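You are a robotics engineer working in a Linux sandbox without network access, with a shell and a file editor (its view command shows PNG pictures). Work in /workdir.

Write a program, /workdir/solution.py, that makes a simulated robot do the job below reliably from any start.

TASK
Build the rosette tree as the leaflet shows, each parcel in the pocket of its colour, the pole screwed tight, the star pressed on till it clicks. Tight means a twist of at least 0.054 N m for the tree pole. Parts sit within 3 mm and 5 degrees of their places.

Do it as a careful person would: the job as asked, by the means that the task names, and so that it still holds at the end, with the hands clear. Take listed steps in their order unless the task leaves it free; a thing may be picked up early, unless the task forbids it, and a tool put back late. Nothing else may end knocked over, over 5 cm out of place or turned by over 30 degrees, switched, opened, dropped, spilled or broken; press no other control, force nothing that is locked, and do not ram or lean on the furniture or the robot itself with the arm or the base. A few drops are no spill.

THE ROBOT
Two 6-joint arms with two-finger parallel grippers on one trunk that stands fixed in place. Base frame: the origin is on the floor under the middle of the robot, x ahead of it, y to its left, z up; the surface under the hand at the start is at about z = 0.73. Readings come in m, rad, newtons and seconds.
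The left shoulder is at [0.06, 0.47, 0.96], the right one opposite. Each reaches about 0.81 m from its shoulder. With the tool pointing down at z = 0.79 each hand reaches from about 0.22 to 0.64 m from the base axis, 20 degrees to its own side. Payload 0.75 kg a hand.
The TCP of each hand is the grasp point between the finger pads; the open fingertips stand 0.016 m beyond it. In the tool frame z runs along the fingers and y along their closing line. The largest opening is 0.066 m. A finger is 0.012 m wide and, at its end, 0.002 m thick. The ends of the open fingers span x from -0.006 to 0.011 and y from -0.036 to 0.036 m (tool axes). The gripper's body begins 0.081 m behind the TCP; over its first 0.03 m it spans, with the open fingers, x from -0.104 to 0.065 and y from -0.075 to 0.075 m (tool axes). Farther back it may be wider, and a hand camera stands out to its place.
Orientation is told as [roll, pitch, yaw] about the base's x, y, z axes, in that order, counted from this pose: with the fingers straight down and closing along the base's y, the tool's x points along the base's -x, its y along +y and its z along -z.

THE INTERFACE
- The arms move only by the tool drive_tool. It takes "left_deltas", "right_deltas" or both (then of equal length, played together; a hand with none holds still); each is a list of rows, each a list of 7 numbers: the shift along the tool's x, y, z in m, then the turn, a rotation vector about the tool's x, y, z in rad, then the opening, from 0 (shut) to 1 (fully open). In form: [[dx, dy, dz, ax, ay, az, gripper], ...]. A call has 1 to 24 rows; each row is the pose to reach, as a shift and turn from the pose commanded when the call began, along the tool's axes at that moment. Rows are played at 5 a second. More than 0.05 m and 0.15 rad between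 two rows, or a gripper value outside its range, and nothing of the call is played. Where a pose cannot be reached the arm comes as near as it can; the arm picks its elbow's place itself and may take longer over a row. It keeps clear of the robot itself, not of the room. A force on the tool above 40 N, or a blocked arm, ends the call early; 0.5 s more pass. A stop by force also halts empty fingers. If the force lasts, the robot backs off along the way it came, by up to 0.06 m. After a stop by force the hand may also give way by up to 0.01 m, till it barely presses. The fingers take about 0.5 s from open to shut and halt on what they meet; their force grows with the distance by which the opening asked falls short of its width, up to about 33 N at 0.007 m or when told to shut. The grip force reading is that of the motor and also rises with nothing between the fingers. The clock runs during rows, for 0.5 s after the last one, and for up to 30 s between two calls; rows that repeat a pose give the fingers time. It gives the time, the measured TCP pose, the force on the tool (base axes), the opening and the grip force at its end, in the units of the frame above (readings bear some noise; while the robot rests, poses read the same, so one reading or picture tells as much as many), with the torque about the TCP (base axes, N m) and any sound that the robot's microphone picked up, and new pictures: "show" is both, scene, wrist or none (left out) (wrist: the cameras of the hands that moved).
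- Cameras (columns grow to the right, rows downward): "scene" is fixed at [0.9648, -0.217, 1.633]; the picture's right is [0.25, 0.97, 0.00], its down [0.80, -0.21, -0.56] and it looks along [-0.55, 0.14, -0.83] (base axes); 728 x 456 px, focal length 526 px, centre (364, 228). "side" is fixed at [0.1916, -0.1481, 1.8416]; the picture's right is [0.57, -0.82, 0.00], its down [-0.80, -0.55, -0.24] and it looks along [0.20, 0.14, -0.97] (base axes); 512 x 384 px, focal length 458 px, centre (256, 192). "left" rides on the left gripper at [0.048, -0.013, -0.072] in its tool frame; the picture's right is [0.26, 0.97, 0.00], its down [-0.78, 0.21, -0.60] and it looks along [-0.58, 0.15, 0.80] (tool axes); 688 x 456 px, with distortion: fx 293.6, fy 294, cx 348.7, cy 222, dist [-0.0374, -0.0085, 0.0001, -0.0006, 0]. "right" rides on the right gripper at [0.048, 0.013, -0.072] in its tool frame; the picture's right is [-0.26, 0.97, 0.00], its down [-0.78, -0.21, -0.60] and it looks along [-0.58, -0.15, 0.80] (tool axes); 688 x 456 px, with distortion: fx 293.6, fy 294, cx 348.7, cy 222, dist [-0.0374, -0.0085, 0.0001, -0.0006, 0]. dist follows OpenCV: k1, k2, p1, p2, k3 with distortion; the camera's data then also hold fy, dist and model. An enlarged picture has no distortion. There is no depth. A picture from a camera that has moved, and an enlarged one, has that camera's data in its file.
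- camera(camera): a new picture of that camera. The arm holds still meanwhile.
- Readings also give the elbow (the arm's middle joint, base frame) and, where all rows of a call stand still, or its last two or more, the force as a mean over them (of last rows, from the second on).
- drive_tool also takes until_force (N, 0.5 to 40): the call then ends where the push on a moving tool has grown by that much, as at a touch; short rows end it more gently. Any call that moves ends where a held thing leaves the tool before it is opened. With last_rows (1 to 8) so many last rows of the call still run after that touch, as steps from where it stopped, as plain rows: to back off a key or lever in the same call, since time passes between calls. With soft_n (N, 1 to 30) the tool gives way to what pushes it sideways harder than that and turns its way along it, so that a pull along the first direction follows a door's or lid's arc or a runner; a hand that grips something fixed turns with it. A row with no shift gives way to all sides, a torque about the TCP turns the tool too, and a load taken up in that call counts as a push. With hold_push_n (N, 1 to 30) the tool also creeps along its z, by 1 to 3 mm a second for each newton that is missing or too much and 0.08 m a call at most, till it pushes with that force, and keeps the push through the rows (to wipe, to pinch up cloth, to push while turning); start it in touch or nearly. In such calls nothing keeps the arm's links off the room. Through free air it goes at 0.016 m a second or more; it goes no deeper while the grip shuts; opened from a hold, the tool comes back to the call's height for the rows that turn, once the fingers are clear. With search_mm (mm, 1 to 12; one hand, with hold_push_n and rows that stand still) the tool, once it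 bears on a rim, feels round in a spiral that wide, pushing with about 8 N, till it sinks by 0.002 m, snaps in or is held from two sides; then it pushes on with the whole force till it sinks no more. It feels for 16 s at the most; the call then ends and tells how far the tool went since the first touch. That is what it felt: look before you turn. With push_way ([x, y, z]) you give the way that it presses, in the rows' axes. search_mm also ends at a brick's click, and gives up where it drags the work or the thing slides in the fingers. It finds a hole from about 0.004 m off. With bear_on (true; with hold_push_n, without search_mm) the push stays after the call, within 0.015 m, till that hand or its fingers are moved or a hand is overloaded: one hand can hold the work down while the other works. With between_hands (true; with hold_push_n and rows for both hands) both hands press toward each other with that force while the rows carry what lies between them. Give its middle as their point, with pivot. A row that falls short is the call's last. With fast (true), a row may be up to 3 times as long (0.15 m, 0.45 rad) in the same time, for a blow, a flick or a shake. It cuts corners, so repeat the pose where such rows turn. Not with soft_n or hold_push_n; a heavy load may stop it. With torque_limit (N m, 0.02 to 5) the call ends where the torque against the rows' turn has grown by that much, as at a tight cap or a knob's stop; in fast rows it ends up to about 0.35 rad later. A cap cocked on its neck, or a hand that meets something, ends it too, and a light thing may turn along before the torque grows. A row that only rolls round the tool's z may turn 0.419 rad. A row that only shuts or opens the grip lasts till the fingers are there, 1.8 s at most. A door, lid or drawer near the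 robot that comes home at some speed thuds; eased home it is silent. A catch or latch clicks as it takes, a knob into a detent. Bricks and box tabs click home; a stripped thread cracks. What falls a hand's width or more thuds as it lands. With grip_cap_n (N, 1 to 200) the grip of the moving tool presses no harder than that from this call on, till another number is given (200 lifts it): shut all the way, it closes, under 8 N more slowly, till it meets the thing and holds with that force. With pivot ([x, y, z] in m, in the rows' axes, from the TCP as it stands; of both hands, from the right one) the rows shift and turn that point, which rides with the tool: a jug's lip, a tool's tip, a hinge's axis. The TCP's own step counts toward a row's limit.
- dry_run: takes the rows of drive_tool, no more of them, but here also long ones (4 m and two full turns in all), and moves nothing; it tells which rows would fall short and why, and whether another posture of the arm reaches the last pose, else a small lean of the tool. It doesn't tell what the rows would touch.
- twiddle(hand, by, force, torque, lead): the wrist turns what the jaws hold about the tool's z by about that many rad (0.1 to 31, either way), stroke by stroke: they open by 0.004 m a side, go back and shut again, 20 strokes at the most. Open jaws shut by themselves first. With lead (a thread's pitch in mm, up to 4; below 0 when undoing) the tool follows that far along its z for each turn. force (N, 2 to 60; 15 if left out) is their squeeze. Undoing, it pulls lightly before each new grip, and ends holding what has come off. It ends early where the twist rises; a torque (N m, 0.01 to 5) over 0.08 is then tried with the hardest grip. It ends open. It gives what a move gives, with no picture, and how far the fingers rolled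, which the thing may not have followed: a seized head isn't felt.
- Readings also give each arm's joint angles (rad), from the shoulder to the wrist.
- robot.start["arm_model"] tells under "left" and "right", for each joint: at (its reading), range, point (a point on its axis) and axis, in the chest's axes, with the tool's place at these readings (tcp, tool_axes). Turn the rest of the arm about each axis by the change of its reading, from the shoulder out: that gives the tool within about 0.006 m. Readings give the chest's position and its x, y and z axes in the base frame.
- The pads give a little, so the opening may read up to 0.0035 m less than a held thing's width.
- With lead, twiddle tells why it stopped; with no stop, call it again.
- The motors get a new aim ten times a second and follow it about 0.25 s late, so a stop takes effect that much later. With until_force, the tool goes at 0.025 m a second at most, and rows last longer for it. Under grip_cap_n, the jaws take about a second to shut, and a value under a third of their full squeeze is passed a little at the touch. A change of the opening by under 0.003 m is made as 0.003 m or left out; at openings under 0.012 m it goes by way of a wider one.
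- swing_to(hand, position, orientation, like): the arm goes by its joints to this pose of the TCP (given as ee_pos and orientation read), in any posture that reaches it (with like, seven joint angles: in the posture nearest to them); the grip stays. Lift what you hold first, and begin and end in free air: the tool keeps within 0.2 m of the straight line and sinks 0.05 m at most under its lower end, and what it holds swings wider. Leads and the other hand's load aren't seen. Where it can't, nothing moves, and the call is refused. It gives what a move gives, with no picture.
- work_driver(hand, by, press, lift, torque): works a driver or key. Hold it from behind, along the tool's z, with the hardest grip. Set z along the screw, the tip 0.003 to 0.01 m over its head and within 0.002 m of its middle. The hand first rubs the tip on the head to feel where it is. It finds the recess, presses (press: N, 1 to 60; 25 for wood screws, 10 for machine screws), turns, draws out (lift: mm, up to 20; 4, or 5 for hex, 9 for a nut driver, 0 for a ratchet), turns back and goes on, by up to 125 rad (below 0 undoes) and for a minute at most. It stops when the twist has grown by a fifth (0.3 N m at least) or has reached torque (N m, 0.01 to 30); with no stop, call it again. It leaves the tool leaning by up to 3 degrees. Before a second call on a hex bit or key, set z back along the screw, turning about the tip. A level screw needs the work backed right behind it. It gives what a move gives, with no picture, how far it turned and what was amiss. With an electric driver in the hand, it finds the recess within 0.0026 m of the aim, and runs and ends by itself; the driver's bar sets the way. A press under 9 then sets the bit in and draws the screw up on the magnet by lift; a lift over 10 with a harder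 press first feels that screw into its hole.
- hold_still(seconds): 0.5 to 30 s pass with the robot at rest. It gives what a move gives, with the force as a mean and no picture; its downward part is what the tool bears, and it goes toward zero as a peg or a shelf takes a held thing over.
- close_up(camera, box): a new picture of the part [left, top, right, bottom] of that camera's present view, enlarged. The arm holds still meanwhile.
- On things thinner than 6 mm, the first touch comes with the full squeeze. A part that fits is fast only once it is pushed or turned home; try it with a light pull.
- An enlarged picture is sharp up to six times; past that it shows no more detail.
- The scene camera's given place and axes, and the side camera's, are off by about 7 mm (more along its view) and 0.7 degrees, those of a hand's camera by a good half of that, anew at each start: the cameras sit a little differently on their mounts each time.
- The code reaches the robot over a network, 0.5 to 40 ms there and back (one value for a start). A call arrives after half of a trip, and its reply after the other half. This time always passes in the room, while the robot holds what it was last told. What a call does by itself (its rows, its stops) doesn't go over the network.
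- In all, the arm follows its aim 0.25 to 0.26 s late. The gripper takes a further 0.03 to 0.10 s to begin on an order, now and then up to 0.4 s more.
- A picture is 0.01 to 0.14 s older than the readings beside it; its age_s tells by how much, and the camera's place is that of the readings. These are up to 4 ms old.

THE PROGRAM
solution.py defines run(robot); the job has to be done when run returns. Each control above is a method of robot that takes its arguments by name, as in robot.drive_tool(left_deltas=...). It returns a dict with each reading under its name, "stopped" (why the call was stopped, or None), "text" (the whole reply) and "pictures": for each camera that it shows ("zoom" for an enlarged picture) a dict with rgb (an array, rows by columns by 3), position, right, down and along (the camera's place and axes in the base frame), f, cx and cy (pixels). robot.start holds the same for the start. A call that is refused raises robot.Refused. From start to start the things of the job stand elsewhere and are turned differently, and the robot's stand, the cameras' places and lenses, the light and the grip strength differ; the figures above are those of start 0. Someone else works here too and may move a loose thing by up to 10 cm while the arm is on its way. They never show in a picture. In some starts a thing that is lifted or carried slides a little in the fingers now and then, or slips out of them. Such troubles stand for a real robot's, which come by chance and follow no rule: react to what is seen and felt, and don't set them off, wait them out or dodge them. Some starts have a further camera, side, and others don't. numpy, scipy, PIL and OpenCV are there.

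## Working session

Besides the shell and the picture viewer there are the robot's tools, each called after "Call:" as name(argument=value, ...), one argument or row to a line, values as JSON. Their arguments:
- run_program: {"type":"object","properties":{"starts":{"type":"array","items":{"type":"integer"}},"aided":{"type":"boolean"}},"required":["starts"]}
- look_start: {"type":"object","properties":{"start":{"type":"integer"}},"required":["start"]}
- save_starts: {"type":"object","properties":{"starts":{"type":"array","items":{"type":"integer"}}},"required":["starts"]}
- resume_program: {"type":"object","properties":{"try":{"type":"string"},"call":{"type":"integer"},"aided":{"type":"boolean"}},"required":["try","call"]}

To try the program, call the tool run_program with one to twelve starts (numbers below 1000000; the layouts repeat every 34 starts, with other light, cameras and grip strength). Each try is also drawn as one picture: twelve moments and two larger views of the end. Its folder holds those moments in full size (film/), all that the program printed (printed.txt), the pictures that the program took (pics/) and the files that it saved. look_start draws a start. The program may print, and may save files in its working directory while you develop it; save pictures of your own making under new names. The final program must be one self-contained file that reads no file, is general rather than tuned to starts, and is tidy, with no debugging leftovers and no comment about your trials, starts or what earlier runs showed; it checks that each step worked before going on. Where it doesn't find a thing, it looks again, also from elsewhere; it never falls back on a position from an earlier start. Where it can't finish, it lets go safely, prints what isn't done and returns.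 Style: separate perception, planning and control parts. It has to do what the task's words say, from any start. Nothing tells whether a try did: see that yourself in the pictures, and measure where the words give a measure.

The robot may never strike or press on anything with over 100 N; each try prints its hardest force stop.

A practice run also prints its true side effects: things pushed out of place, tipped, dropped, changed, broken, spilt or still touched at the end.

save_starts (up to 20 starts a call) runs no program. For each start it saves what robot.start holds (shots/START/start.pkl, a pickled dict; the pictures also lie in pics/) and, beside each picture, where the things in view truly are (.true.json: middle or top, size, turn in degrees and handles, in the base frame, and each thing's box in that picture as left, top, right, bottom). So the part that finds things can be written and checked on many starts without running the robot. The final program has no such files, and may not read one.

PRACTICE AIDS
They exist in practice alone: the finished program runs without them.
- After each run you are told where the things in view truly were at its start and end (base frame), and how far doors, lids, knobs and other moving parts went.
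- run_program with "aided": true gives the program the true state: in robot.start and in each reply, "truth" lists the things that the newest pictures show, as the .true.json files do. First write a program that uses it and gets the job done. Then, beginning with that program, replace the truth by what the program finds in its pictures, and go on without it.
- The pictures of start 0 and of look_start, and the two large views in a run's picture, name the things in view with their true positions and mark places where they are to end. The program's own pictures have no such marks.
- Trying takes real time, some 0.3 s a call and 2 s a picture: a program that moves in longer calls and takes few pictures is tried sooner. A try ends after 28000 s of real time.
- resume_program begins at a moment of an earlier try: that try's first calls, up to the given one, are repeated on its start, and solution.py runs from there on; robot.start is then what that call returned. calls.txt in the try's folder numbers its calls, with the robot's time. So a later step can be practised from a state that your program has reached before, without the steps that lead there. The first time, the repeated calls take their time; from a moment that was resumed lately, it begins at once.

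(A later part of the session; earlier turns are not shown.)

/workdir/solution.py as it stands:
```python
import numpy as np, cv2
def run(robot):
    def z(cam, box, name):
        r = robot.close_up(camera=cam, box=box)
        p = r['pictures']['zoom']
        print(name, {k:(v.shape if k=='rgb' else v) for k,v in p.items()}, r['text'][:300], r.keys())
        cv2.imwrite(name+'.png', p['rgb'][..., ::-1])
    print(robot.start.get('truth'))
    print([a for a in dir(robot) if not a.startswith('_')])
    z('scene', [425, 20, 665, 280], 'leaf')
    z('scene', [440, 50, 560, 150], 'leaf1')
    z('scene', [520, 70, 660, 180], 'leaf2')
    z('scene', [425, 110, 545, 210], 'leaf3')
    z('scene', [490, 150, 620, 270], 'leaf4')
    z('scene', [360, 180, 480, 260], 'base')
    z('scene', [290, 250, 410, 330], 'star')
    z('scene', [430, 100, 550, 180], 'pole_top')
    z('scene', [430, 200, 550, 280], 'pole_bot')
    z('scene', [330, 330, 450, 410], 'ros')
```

```bash
cd /workdir; ls -R runs | head -80; head -c 5000 runs/002_start5/printed.txt
```

```text
runs:
002_start5

runs/002_start5:
base.png
calls.txt
film
film.png
leaf.png
leaf1.png
leaf2.png
leaf3.png
leaf4.png
pics
pole_bot.png
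pole_top.png
printed.txt
ros.png
solution.py
star.png

runs/002_start5/film:
00_0s.png
01_0s.png
02_0s.png
03_0s.png
04_0s.png
05_0s.png
06_0s.png
07_0s.png
08_0s.png
09_0s.png
10_0s.png
11_0s.png

runs/002_start5/pics:
000_left.json
000_left.png
000_right.json
000_right.png
000_scene.json
000_scene.png
000_side.json
000_side.png
001_zoom.json
001_zoom.png
002_zoom.json
002_zoom.png
003_zoom.json
003_zoom.png
004_zoom.json
004_zoom.png
005_zoom.json
005_zoom.png
006_zoom.json
006_zoom.png
007_zoom.json
007_zoom.png
008_zoom.json
008_zoom.png
009_zoom.json
009_zoom.png
010_zoom.json
010_zoom.png
[{'name': 'red toy parcel', 'centre': [0.36, -0.136, 0.751], 'size': [0.026, 0.026, 0.024], 'yaw': 157.0, 'tilt': 0, 'foot_top_z': [0.739, 0.763]}, {'name': 'blue toy parcel', 'centre': [0.276, 0.049, 0.751], 'size': [0.026, 0.026, 0.024], 'yaw': -32.0, 'tilt': 0, 'foot_top_z': [0.739, 0.763]}, {'name': 'red toy parcel', 'centre': [0.569, -0.052, 0.751], 'size': [0.026, 0.026, 0.024], 'yaw': -116.0, 'tilt': 0, 'foot_top_z': [0.739, 0.763]}, {'name': 'blue toy parcel', 'centre': [0.545, -0.234, 0.751], 'size': [0.026, 0.026, 0.024], 'yaw': 135.0, 'tilt': 0, 'foot_top_z': [0.739, 0.763]}, {'name': 'tree trunk', 'centre': [0.567, 0.004, 0.764], 'size': [0.026, 0.026, 0.05], 'yaw': -104.0, 'tilt': 0, 'foot_top_z': [0.739, 0.789]}, {'name': 'giant green rosette', 'centre': [0.532, 0.202, 0.751], 'size': [0.136, 0.129, 0.024], 'yaw': -90.0, 'tilt': 0, 'foot_top_z': [0.739, 0.763]}, {'name': 'red spacer bead', 'centre': [0.443, 0.367, 0.735], 'size': [0.022, 0.022, 0.01], 'yaw': 123.0, 'tilt': 0, 'foot_top_z': [0.73, 0.74]}, {'name': 'huge cream rosette', 'centre': [0.571, -0.416, 0.749], 'size': [0.122, 0.116, 0.024], 'yaw': -99.0, 'tilt': 7, 'foot_top_z': [0.729, 0.77]}, {'name': 'red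 spacer bead', 'centre': [0.367, 0.095, 0.744], 'size': [0.022, 0.022, 0.01], 'yaw': 81.0, 'tilt': 0, 'foot_top_z': [0.739, 0.749]}, {'name': 'large green rosette', 'centre': [0.442, -0.217, 0.75], 'size': [0.107, 0.102, 0.023], 'yaw': -90.0, 'tilt': 0, 'foot_top_z': [0.739, 0.762]}, {'name': 'red spacer bead', 'centre': [0.251, 0.173, 0.744], 'size': [0.022, 0.022, 0.01], 'yaw': -5.0, 'tilt': 0, 'foot_top_z': [0.739, 0.749]}, {'name': 'medium cream rosette', 'centre': [0.442, 0.09, 0.75], 'size': [0.093, 0.088, 0.022], 'yaw': -90.0, 'tilt': 0, 'foot_top_z': [0.739, 0.761]}, {'name': 'red spacer bead', 'centre': [0.256, -0.035, 0.744], 'size': [0.022, 0.022, 0.01], 'yaw': -129.0, 'tilt': 0, 'foot_top_z': [0.739, 0.749]}, {'name': 'small green rosette', 'centre': [0.395, -0.4, 0.75], 'size': [0.078, 0.075, 0.021], 'yaw': 68.0, 'tilt': 0, 'foot_top_z': [0.739, 0.76]}, {'name': 'red spacer bead', 'centre': [0.302, -0.008, 0.744], 'size': [0.022, 0.022, 0.01], 'yaw': -50.0, 'tilt': 0, 'foot_top_z': [0.739, 0.749]}, {'name': 'little cream rosette', 'centre': [0.328, 0.219, 0.749], 'size': [0.064, 0.061, 0.021], 'yaw': 49.0, 'tilt': 0, 'foot_top_z': [0.739, 0.76]}]
['Refused', 'start']
leaf {'position': array([ 0.063 , -0.8929,  1.3913]), 'right': array([ 0.9247, -0.3807,  0.    ]), 'down': array([-0.2196, -0.5333, -0.817 ]), 'along': array([ 0.311 ,  0.7554, -0.5767]), 'f': 1098.7, 'cx': 89.6, 'cy': 364.8, 'age_s': 0.115, 'rgb': (456, 728, 3)} 1.75 times; it has an f, cx and cy of its own dict_keys(['stopped', 'text', '1.75 times; it has an f, cx and cy of its own', 'truth', 'pictures'])
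leaf1 {'position': array([ 0.063 , -0.8929,  1.3913]), 'right': array([ 0.9247, -0.3807,  0.    ]), 'down': array([-0.2196, -0.5333, -0.817 ]), 'along': array([ 0.311 ,  0.7554, -0.5767]), 'f': 2856.5, 'cx': -256.2, 'cy': 811.7, 'age_s': 0.098, 'rgb': (456, 728, 3)} 4.56 times; it has an f, cx and cy of its own dict_keys(['stopped', 'text', '4.56 times; it has an f, cx and cy of its own', 'truth', 'pictures'])
leaf2 {'position': array([ 0.063 , -0.8929,  1.3913]), 'right': array([ 0.9247, -0.3807,  0.    ]), 'down': array([-0.2196, -0.5333, -0.817 ]), 'along': array([ 0.311 ,  0.7554, -0.5767]), 'f': 2596.8, 'cx': -572.9, 'cy': 655.0, 'age_s': 0.105, 'rgb': (456, 728, 3)} 4.15 times; it has an f, cx and cy of its own dict_keys(['stopped', 'text', '4.15 times; it has an f, cx and cy of its own', 'truth', 'pictures'])
leaf3 {'position': array([ 0.063 , -0.8929,  1.3913]), 'right': array([ 0.9247, -0.3807,  0.    ]), 'down': array([-0.2196, -0.5333, -0.817 ]), 'along': array([ 0.311 ,  0.7554, -0.5767]), 'f': 2856.5, 'cx': -187.8, 'cy': 538.1, 'age_s': 0.122, 'rgb': (456, 728, 3)} 4.56 times; it has an f, cx and cy of its own dict_keys(['stopped', 'text', '4.56 times; it has an f, cx and cy of its own', 'truth', 'pictures'])
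leaf4 {'position': array([ 0.063 , -0.8929,  1.3913]), 'right': array([ 0.9247, -0.3807,  0.    ]), 'down': array([-0.2196, -0.5333, -0.817 ]), 'along': array([ 0.311 ,  0.7554, -0.5767]), 'f': 2380.4, 'cx': -361.8, 'cy': 296.4, 'age_s': 0.096, 'rgb': (456, 728, 3)} 3.80 times; it has an f, cx and cy of its own dict_keys(['stopped', 'text', '3.80 times; it has an f, cx and cy of its own', 'truth', 'pictures'])
base {'position': array([ 0.063 , -0.8929,  1.3913]), 'right': array([ 0.9247, -0.3807,  0.    ]), 'down': array([-0.2196, -0.5333, -0.817 ]), 'along': array([ 0.311 ,  0.7554, -0.5767]), 'f': 3570.6, 'cx': 44.8, 'cy': 273.6, 'age_s': 0.089, 'rgb': (456, 728, 3)} 5.70 times; it has an f, cx and cy of its own dict_keys(['stopped', 'text', '5.70 times; it has an f, cx and cy of its own', 'truth', 'pictures'])
star {'position': array([ 0.063 , -0.8929,  1.3913]), 'right': array([ 0.9247, -0.3807,  0.    ]), 'down': array([-0.2196, -0
```

View /workdir/runs/002_start5/film.png

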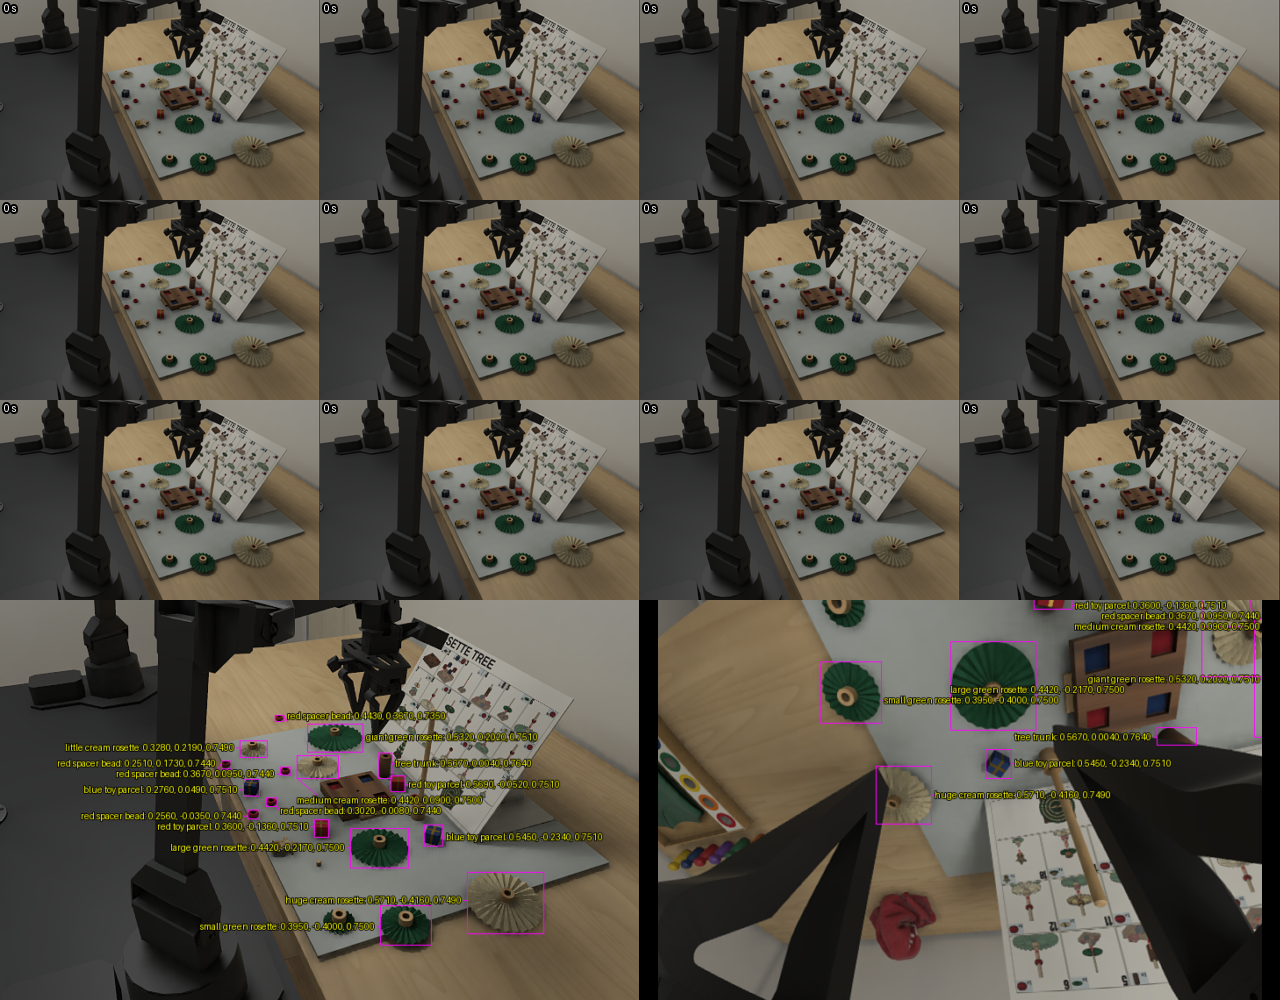

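```bash
cd /workdir/runs/002_start5; python3 -c "
import cv2, numpy as np
r=lambda n: cv2.imread(n+'.png')
cv2.imwrite('../../tmp/a.png',np.vstack([np.hstack([r('leaf1'),r('leaf2')]),np.hstack([r('leaf3'),r('leaf4')])]))
cv2.imwrite('../../tmp/b.png',np.vstack([np.hstack([r('base'),r('star')]),np.hstack([r('pole_top'),r('pole_bot')])]))
"
```

```text
(no output)
```

View /workdir/tmp/a.png

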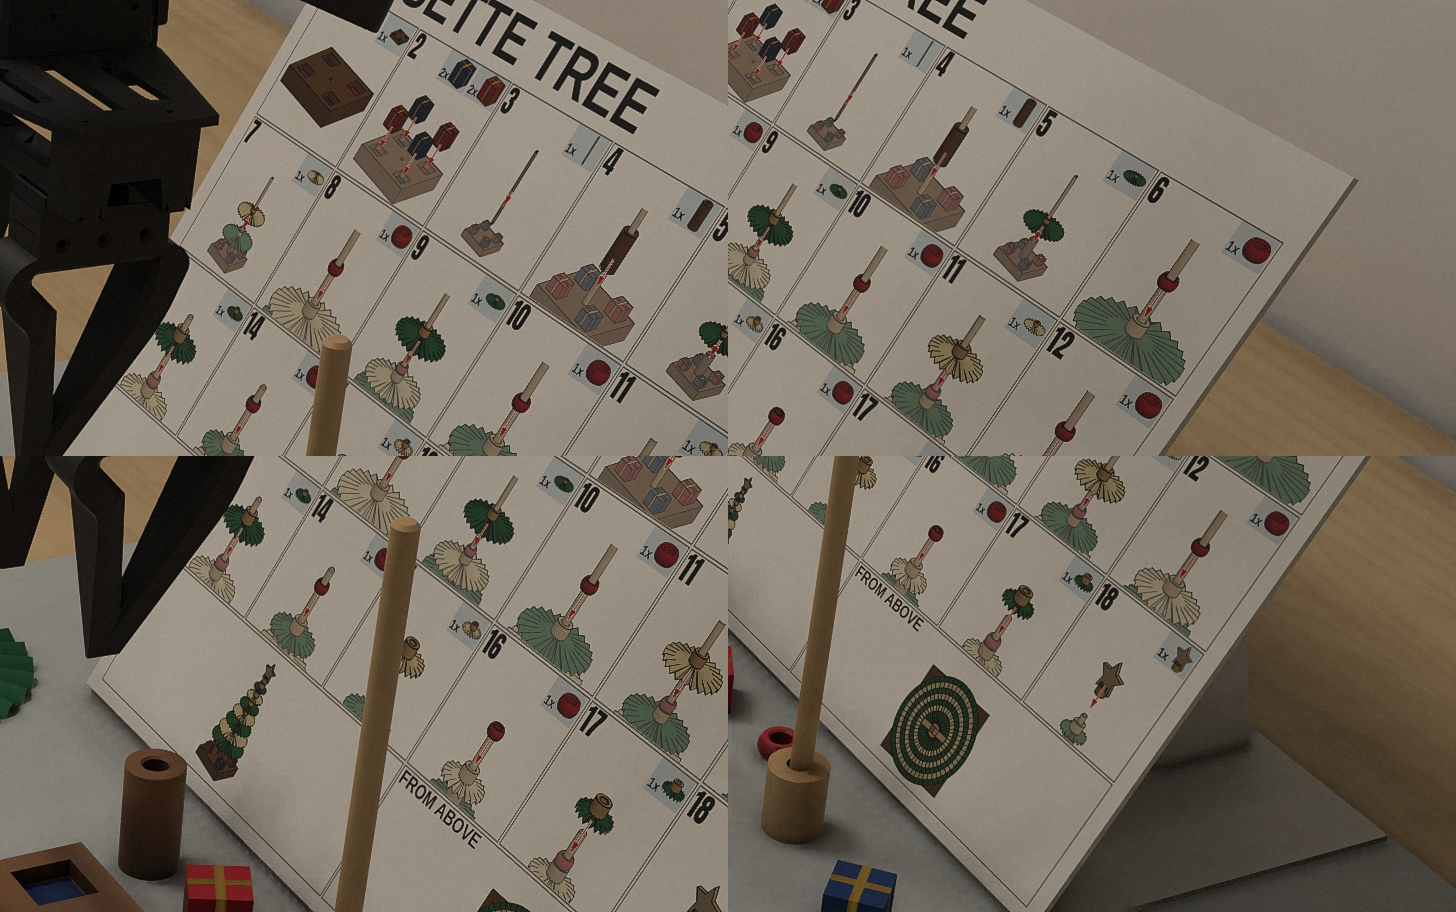

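View /workdir/tmp/b.png

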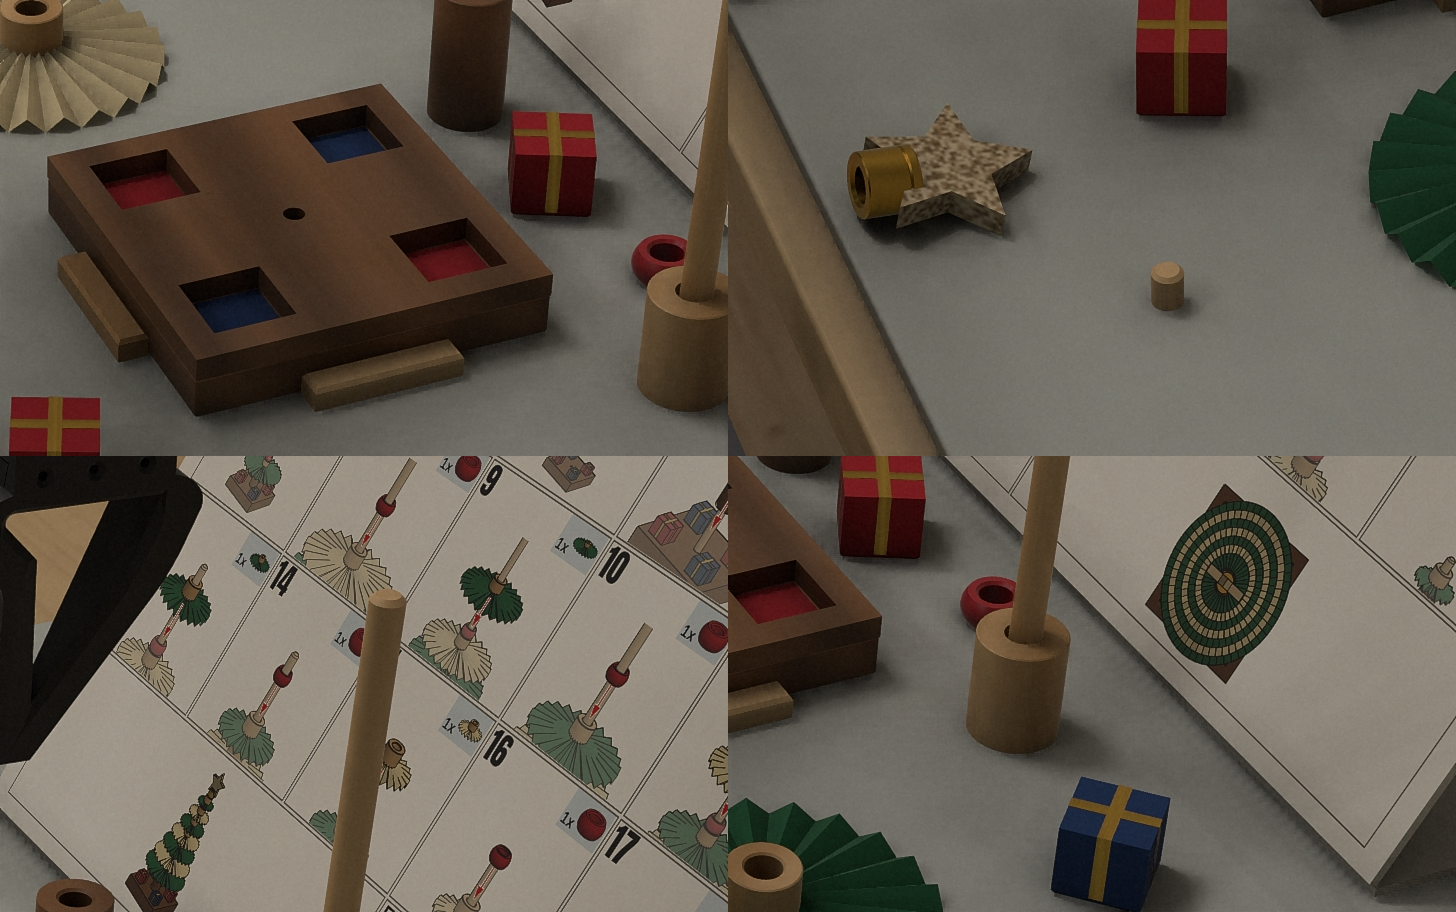

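View /workdir/tmp/m12.png

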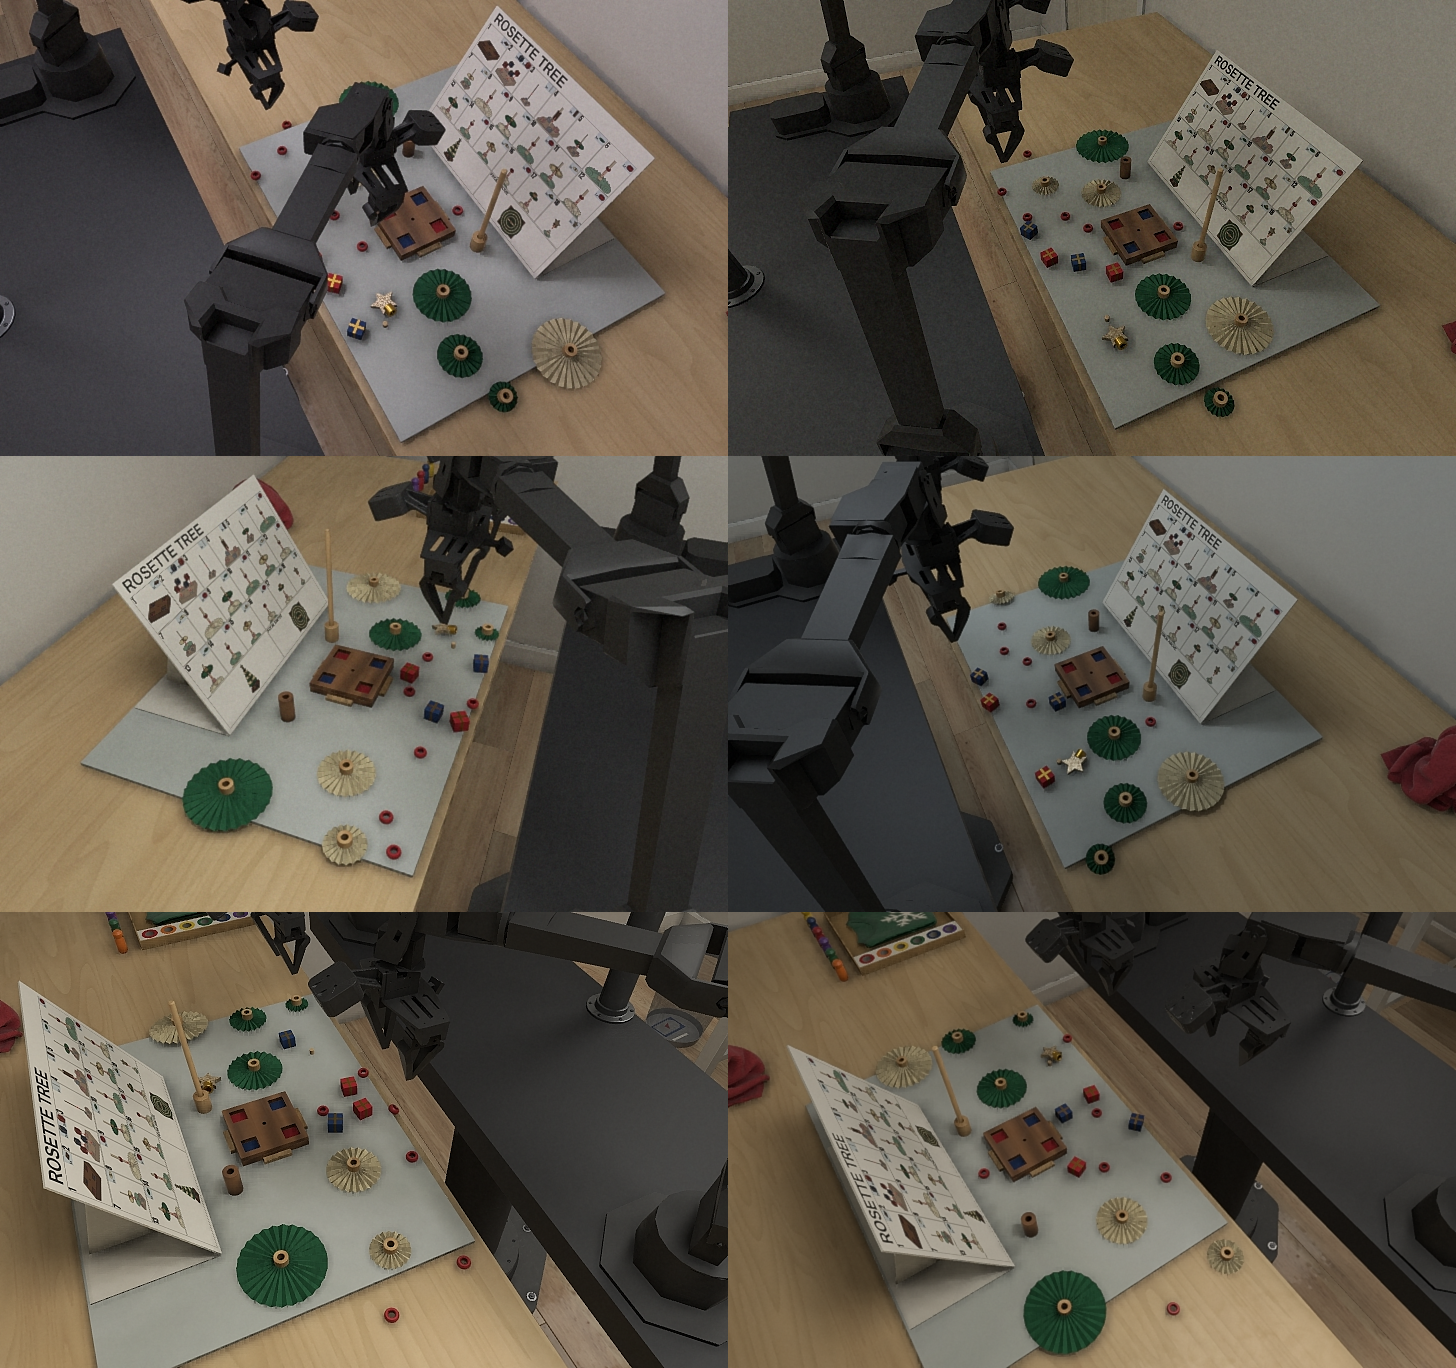

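```bash
cd /workdir; python3 -c "
import json,pickle,numpy as np
np.set_printoptions(precision=3,suppress=True,linewidth=200)
allp={}
for i in range(20):
    d=pickle.load(open(f'shots/{i}/start.pkl','rb'))
    t=json.load(open(f'shots/{i}/pics/000_scene.true.json'))['things']
    P=d['pictures']
    print(i,'scene',P['scene']['position'],P['scene']['f'],'side',P['side']['position'] if 'side' in P else None, 'wf',P['left']['f'],P['left']['cx'],P['left']['cy'],P['left']['dist'][:2],P['left']['rgb'].shape,'L',np.array(d['left_ee_pos']),'R',np.array(d['right_ee_pos']),d['chest position'],len(t))
    for th in t: allp.setdefault(th['name'],[]).append(th['centre']+[th['tilt'],th['foot_top_z'][0]])
for n,v in allp.items():
    v=np.array(v); print(n,v.min(0),v.max(0))
print(d['pictures'].keys(), d['arm_model']['left']['point'])
"
```

```text
0 scene [ 0.965 -0.217  1.633] 525.9 side [ 0.192 -0.148  1.842] wf 293.6 348.7 222.0 [-0.037 -0.009] (456, 688, 3) L [0.332 0.123 1.022] R [ 0.322 -0.145  1.007] [-0.0001, 0.0001, 0.9599] 16
1 scene [0.969 0.054 1.635] 563.3 side [0.09  0.065 1.857] wf 293.6 348.7 222.0 [-0.037 -0.009] (456, 688, 3) L [0.349 0.06  1.032] R [ 0.375 -0.278  1.074] [0.0003, 0.0, 0.96] 16
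2 scene [0.927 0.261 1.692] 543.4 side [0.188 0.223 1.849] wf 293.6 348.7 222.0 [-0.037 -0.009] (456, 688, 3) L [0.395 0.221 1.028] R [ 0.285 -0.049  1.055] [0.0, 0.0001, 0.9601] 16
3 scene [0.771 0.893 1.858] 626.4 side [ 0.133 -0.032  1.861] wf 293.6 348.7 222.0 [-0.037 -0.009] (456, 688, 3) L [0.381 0.173 0.99 ] R [ 0.379 -0.177  0.981] [0.0001, -0.0001, 0.96] 16
4 scene [ 0.159 -0.842  1.593] 513.8 side [ 0.075 -0.073  1.859] wf 293.6 348.7 222.0 [-0.037 -0.009] (456, 688, 3) L [0.338 0.104 0.982] R [ 0.318 -0.155  1.052] [-0.0001, -0.0, 0.9601] 16
5 scene [ 0.063 -0.893  1.391] 626.4 side [0.509 0.05  1.894] wf 293.6 348.7 222.0 [-0.037 -0.009] (456, 688, 3) L [0.278 0.083 1.084] R [ 0.401 -0.22   1.018] [-0.0001, 0.0002, 0.9601] 16
6 scene [ 0.129 -0.766  1.494] 530.8 side [ 0.497 -0.192  1.81 ] wf 293.6 348.7 222.0 [-0.037 -0.009] (456, 688, 3) L [0.34  0.098 0.996] R [ 0.373 -0.252  1.045] [0.0001, -0.0001, 0.9598] 16
7 scene [0.97  0.224 1.576] 540.6 side [ 0.125 -0.267  1.846] wf 293.6 348.7 222.0 [-0.037 -0.009] (456, 688, 3) L [0.289 0.033 1.044] R [ 0.403 -0.429  0.994] [0.0001, 0.0001, 0.9601] 16
8 scene [ 0.132 -0.788  1.416] 565.1 side [ 0.772 -0.072  1.801] wf 293.6 348.7 222.0 [-0.037 -0.009] (456, 688, 3) L [0.326 0.139 1.047] R [ 0.334 -0.116  1.031] [-0.0, -0.0, 0.9599] 16
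9 scene [0.904 0.42  1.541] 568.8 side [0.165 0.147 1.817] wf 293.6 348.7 222.0 [-0.037 -0.009] (456, 688, 3) L [0.328 0.134 1.05 ] R [ 0.369 -0.196  0.99 ] [-0.0, 0.0002, 0.96] 16
10 scene [0.923 0.098 1.648] 584.9 side [0.164 0.046 1.849] wf 293.6 348.7 222.0 [-0.037 -0.009] (456, 688, 3) L [0.26  0.129 1.079] R [ 0.385 -0.162  0.955] [-0.0, 0.0001, 0.9602] 16
11 scene [0.911 0.296 1.679] 502.8 side [ 0.207 -0.162  1.859] wf 293.6 348.7 222.0 [-0.037 -0.009] (456, 688, 3) L [0.313 0.167 1.06 ] R [ 0.275 -0.091  1.059] [-0.0001, -0.0, 0.9601] 16
12 scene [ 0.126 -0.634  1.723] 595.6 side [ 0.173 -0.044  1.881] wf 293.6 348.7 222.0 [-0.037 -0.009] (456, 688, 3) L [0.333 0.12  0.99 ] R [ 0.381 -0.171  0.986] [0.0001, -0.0001, 0.9599] 16
13 scene [ 0.141 -0.716  1.515] 496.5 side [ 0.706 -0.113  1.769] wf 293.6 348.7 222.0 [-0.037 -0.009] (456, 688, 3) L [0.325 0.142 1.051] R [ 0.266 -0.115  1.072] [-0.0002, 0.0001, 0.96] 16
14 scene [0.207 0.766 1.479] 595.3 side [ 0.564 -0.063  2.219] wf 293.6 348.7 222.0 [-0.037 -0.009] (456, 688, 3) L [0.334 0.118 1.039] R [ 0.329 -0.131  1.026] [0.0, -0.0, 0.9599] 16
15 scene [ 0.205 -0.697  1.56 ] 497.0 side [ 0.548 -0.079  1.83 ] wf 293.6 348.7 222.0 [-0.037 -0.009] (456, 688, 3) L [0.283 0.064 1.08 ] R [ 0.26  -0.128  1.082] [-0.0, 0.0, 0.9599] 16
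16 scene [0.598 0.638 1.535] 589.1 side [0.074 0.021 1.866] wf 293.6 348.7 222.0 [-0.037 -0.009] (456, 688, 3) L [0.323 0.145 1.028] R [ 0.368 -0.198  0.986] [0.0001, 0.0, 0.96] 16
17 scene [0.736 0.471 1.647] 549.8 side [0.158 0.067 1.849] wf 293.6 348.7 222.0 [-0.037 -0.009] (456, 688, 3) L [0.271 0.104 1.061] R [ 0.323 -0.146  1.035] [-0.0001, 0.0002, 0.96] 16
18 scene [0.786 0.524 1.681] 484.7 side [0.205 0.097 1.839] wf 293.6 348.7 222.0 [-0.037 -0.009] (456, 688, 3) L [0.354 0.224 1.077] R [ 0.342 -0.088  1.018] [-0.0, -0.0001, 0.9598] 16
19 scene [0.626 0.677 1.553] 569.8 side [-0.004 -0.025  2.177] wf 293.6 348.7 222.0 [-0.037 -0.009] (456, 688, 3) L [0.35 0.23 1.05] R [ 0.347 -0.068  0.987] [0.0002, 0.0001, 0.9602] 16
red toy parcel [ 0.278 -0.262  0.751  0.     0.739] [0.569 0.112 0.751 0.    0.739]
blue toy parcel [ 0.269 -0.392  0.751  0.     0.739] [0.624 0.133 0.751 0.    0.739]
tree trunk [ 0.516 -0.148  0.764  0.     0.739] [0.63  0.187 0.764 0.    0.739]
giant green rosette [0.525 0.102 0.75  0.    0.727] [0.718 0.347 0.751 7.    0.739]
red spacer bead [ 0.241 -0.219  0.735  0.     0.727] [ 0.62   0.411  0.744 47.     0.739]
huge cream rosette [ 0.497 -0.564  0.748  0.     0.727] [ 0.642 -0.302  0.751  8.     0.739]
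large green rosette [ 0.442 -0.367  0.75   0.     0.739] [ 0.542 -0.117  0.75   0.     0.739]
medium cream rosette [ 0.364 -0.06   0.746  0.     0.73 ] [0.54  0.375 0.75  6.    0.739]
small green rosette [ 0.276 -0.566  0.746  0.     0.728] [ 0.509 -0.294  0.75  11.     0.739]
little cream rosette [0.316 0.08  0.74  0.    0.727] [ 0.47   0.446  0.749 14.     0.739]
dict_keys(['scene', 'right', 'left', 'side']) [[0.06, 0.47, -0.048], [0.06, 0.47, 0.0], [0.06, 0.47, 0.0], [0.1207, 0.4197, 0.2955], [0.2747, 0.2922, 0.2917], [0.3517, 0.2284, 0.2898], [0.3506, 0.2292, 0.1851]]
```

```bash
cd /workdir; cat > tmp/ortho.py <<'E'
import pickle,numpy as np,cv2
def proj(p,X):
    d=X-p['position']; z=d@p['along']
    return np.stack([p['cx']+p['f']*(d@p['right'])/z,p['cy']+p['f']*(d@p['down'])/z],-1)
def ortho(p,z,x0=0.2,x1=0.8,y0=-0.62,y1=0.5,res=0.0015):
    xs=np.arange(x1,x0,-res); ys=np.arange(y1,y0,-res)
    X=np.stack(np.broadcast_arrays(xs[:,None],ys[None,:],z),-1)
    uv=proj(p,X).astype(np.float32)
    return cv2.remap(p['rgb'],uv[...,0],uv[...,1],cv2.INTER_CUBIC),xs,ys
if __name__=='__main__':
    for g in (0,10):
        out=[]
        for i in range(g,g+10):
            d=pickle.load(open(f'shots/{i}/start.pkl','rb'))
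            im,xs,ys=ortho(d['pictures']['scene'],0.76,res=0.002)
            im=np.clip(im*1.6,0,255).astype(np.uint8)
            for s in (0.47,-0.47):
                c=(int((0.5-s)/0.002),int((0.8-0.06)/0.002))
                for r in (0.55,0.6,0.7): cv2.circle(im,c,int(r/0.002),(255,255,0),1)
            cv2.putText(im,str(i),(5,20),0,0.7,(255,255,255),2)
            out.append(im)
        out+= [out[0]*0]*2
        cv2.imwrite(f'tmp/o{g}.png',np.vstack([np.hstack(out[k:k+3]) for k in (0,3,6,9)])[...,::-1])
E
python3 tmp/ortho.py
```

```text
(no output)
```

View /workdir/tmp/o0.png

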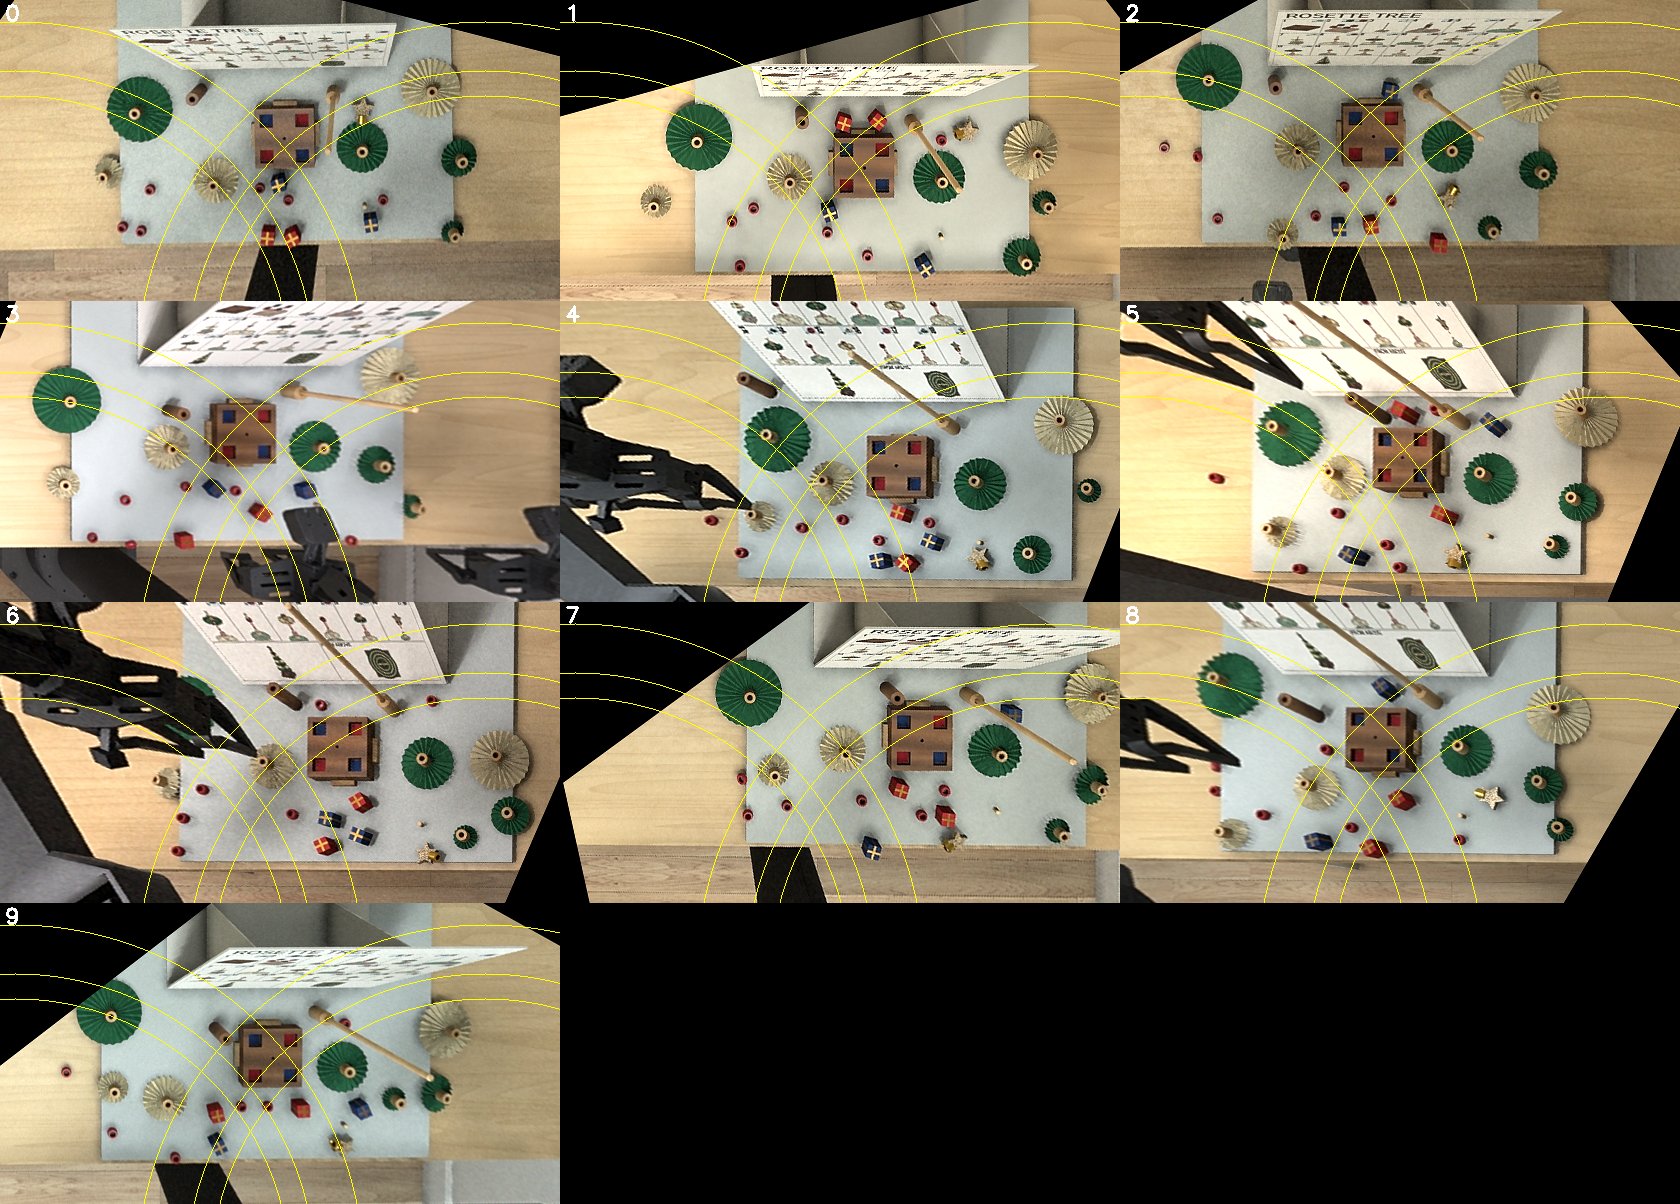

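View /workdir/tmp/o10.png

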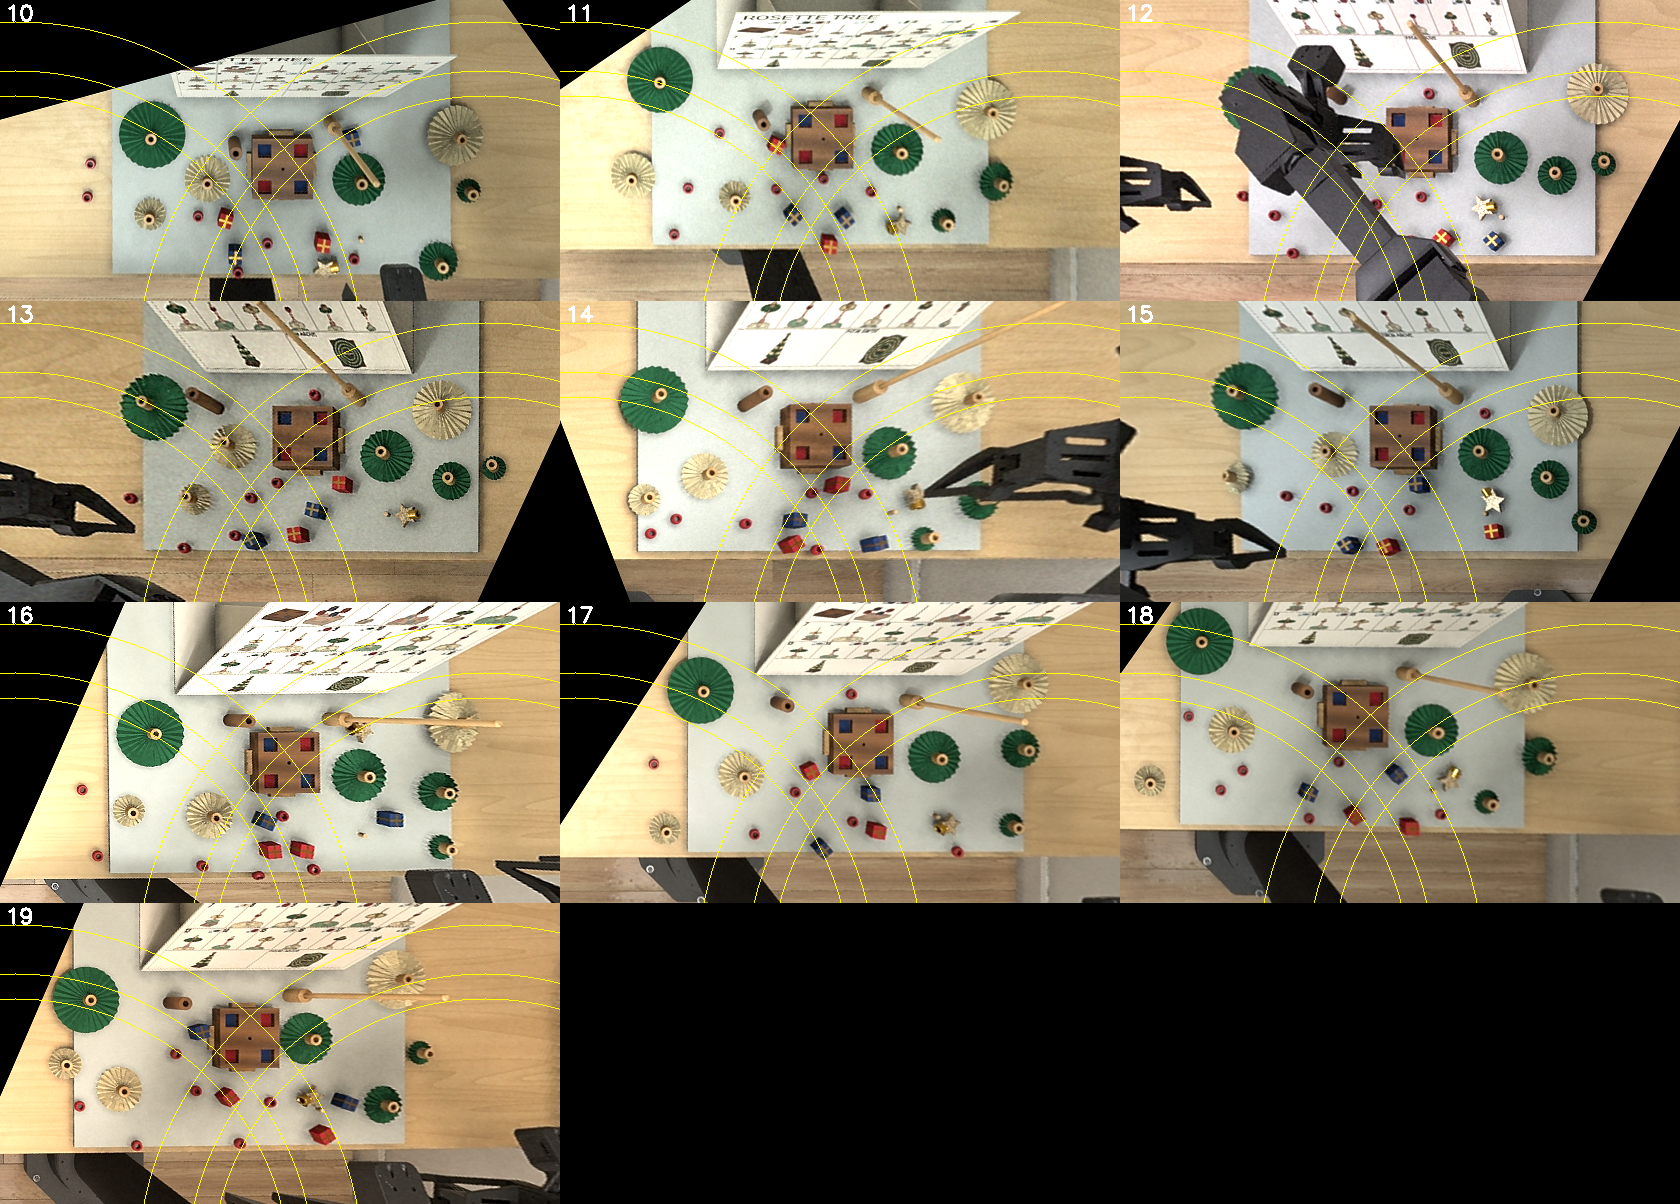

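```bash
mkdir -p /workdir/dev; cd /workdir; cat > dev/base0.py <<'E'
import numpy as np, cv2, pickle, time, os
from scipy.spatial.transform import Rotation as Rot
np.set_printoptions(precision=4, suppress=True, linewidth=200)
R0 = np.diag([-1., 1., -1.])
def rv(v): return Rot.from_rotvec(v).as_matrix()
def log(R): return Rot.from_matrix(R).as_rotvec()
def from_rpy(o): return Rot.from_euler('xyz', o).as_matrix() @ R0
def to_rpy(R): return Rot.from_matrix(R @ R0).as_euler('xyz')
def tool_R(heading, tilt): return rv([0,0,heading]) @ rv([0,-tilt,0]) @ R0
SH = {'left': np.array([.06,.47,.96]), 'right': np.array([.06,-.47,.96])}
LOG = []
class Arm:
    def __init__(s, robot, name):
        s.robot, s.name = robot, name
        s.take(robot.start); s.cp, s.cR = s.p.copy(), s.R.copy(); s.grip = 1.0
    def take(s, r):
        n = s.name
        s.r = r
        s.p = np.array(r[n+'_ee_pos']); s.R = from_rpy(r[n+'_orientation']); s.q = np.array(r[n+'_joint angles'])
        s.F = np.array(r[n+'_force']); s.T = np.array(r[n+'_ft_torque']); s.w = r[n+'_grip_width']
    def rec(s, tag):
        LOG.append(dict(tag=tag, arm=s.name, cp=s.cp.copy(), cR=s.cR.copy(), p=s.p, R=s.R, q=s.q, F=s.F, T=s.T, w=s.w, t=s.r['t']))
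        print(tag, s.name, 't', s.r['t'], 'cmd', s.cp, 'err mm', ((s.p-s.cp)*1e3).round(1), 'deg', np.degrees(log(s.R@s.cR.T)).round(2), 'F', s.F, 'T', s.T, 'w', s.w, 'q', s.q, s.r['stopped'] or '')
    def swing(s, p, R, like=None):
        kw = {} if like is None else dict(like=list(like))
        r = s.robot.swing_to(hand=s.name, position=list(map(float,p)), orientation=list(map(float,to_rpy(R))), **kw)
        s.cp, s.cR = np.array(p,float), R; s.take(r); s.rec('swing'); return r
    def rows(s, poses, tag='rows', **kw):
        rows = [[*map(float, s.cR.T@(p-s.cp)), *map(float, log(s.cR.T@R)), float(g)] for p,R,g in poses]
        r = s.robot.drive_tool(**{s.name+'_deltas': rows}, **kw)
        s.cp, s.cR, s.grip = poses[-1]; s.take(r); s.rec(tag); return r
    def go(s, p, R=None, step=0.03, astep=0.12, hold=0, grip=None, tag='go', **kw):
        p = np.array(p,float); R = s.cR if R is None else R
        g = s.grip if grip is None else grip
        a = log(s.cR.T@R)
        n = max(1, int(np.ceil(max(np.linalg.norm(p-s.cp)/step, np.linalg.norm(a)/astep))))
        poses = [(s.cp+(p-s.cp)*k/n, s.cR@rv(a*k/n), g) for k in range(1,n+1)] + [(p,R,g)]*hold
        for i in range(0,len(poses),24): r = s.rows(poses[i:i+24], tag, **kw)
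        return r
NP=[0]
def snap(robot, cam, box=None, arm=None):
    r = robot.camera(camera=cam) if box is None else robot.close_up(camera=cam, box=[int(b) for b in box])
    p = r['pictures'][cam if box is None else 'zoom']
    NP[0]+=1
    LOG.append(dict(tag='pic', n=NP[0], cam=cam, box=box, pic={k:v for k,v in p.items() if k!='rgb'}, **({} if arm is None else dict(p=arm.p,R=arm.R,q=arm.q,w=arm.w))))
    return p
def save(): pickle.dump(LOG, open('log.pkl','wb'))
E
cat > dev/e1.py <<'E'
def run(robot):
    print(os.getcwd())
    a = Arm(robot,'right'); b = Arm(robot,'left')
    print(robot.start['text'])
    r=b.swing([0.25,0.45,1.1], tool_R(0,0.3)); print(r['text'])
    t0=time.time()
    r=a.swing([0.3,-0.3,1.0], tool_R(0.6,0.0)); snap(robot,'right',arm=a)
    print(time.time()-t0)
    r=robot.hold_still(seconds=2); a.take(r); a.rec('still')
    for p,h,t in [([0.33,-0.15,0.95],0.6,0.0),([0.33,-0.15,0.88],0.6,0.0),([0.36,-0.15,0.88],0.6,0.3),([0.36,-0.15,0.88],0.0,0.3),([0.36,-0.15,0.88],1.2,0.3),([0.36,-0.15,0.88],1.2,-0.1),
                  ([0.30,-0.3,0.9],1.2,-0.1),([0.30,-0.3,0.9],0.0,-0.1),([0.45,-0.35,0.9],1.0,0.1),([0.45,-0.35,0.9],1.6,0.0),([0.3,-0.05,0.9],0.3,0.1),([0.3,0.05,0.9],0.5,0.3),([0.4,-0.15,0.85],0.7,0.6),([0.4,-0.15,0.85],0.3,0.6),([0.4,-0.15,0.85],1.1,0.6),([0.3,-0.3,1.0],0.6,0.0)]:
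        r=a.go(p, tool_R(h,t), hold=1)
        snap(robot,'right',arm=a)
    print(r['text'])
    print(time.time()-t0)
    # fine steps
    a.go([0.42,-0.12,1.0], tool_R(0.75,0.75), hold=2)
    for d in ([1,0,0],[-1,0,0],[0,1,0],[0,-1,0],[0,0,1],[0,0,-1]):
        for k in range(6):
            a.go(a.cp+0.001*np.array(d), tag='fine')
    print(time.time()-t0)
    r=robot.hold_still(seconds=3); a.take(r); a.rec('still')
    save()
E
cat dev/base0.py dev/e1.py > solution.py
```

```text
(no output)
```

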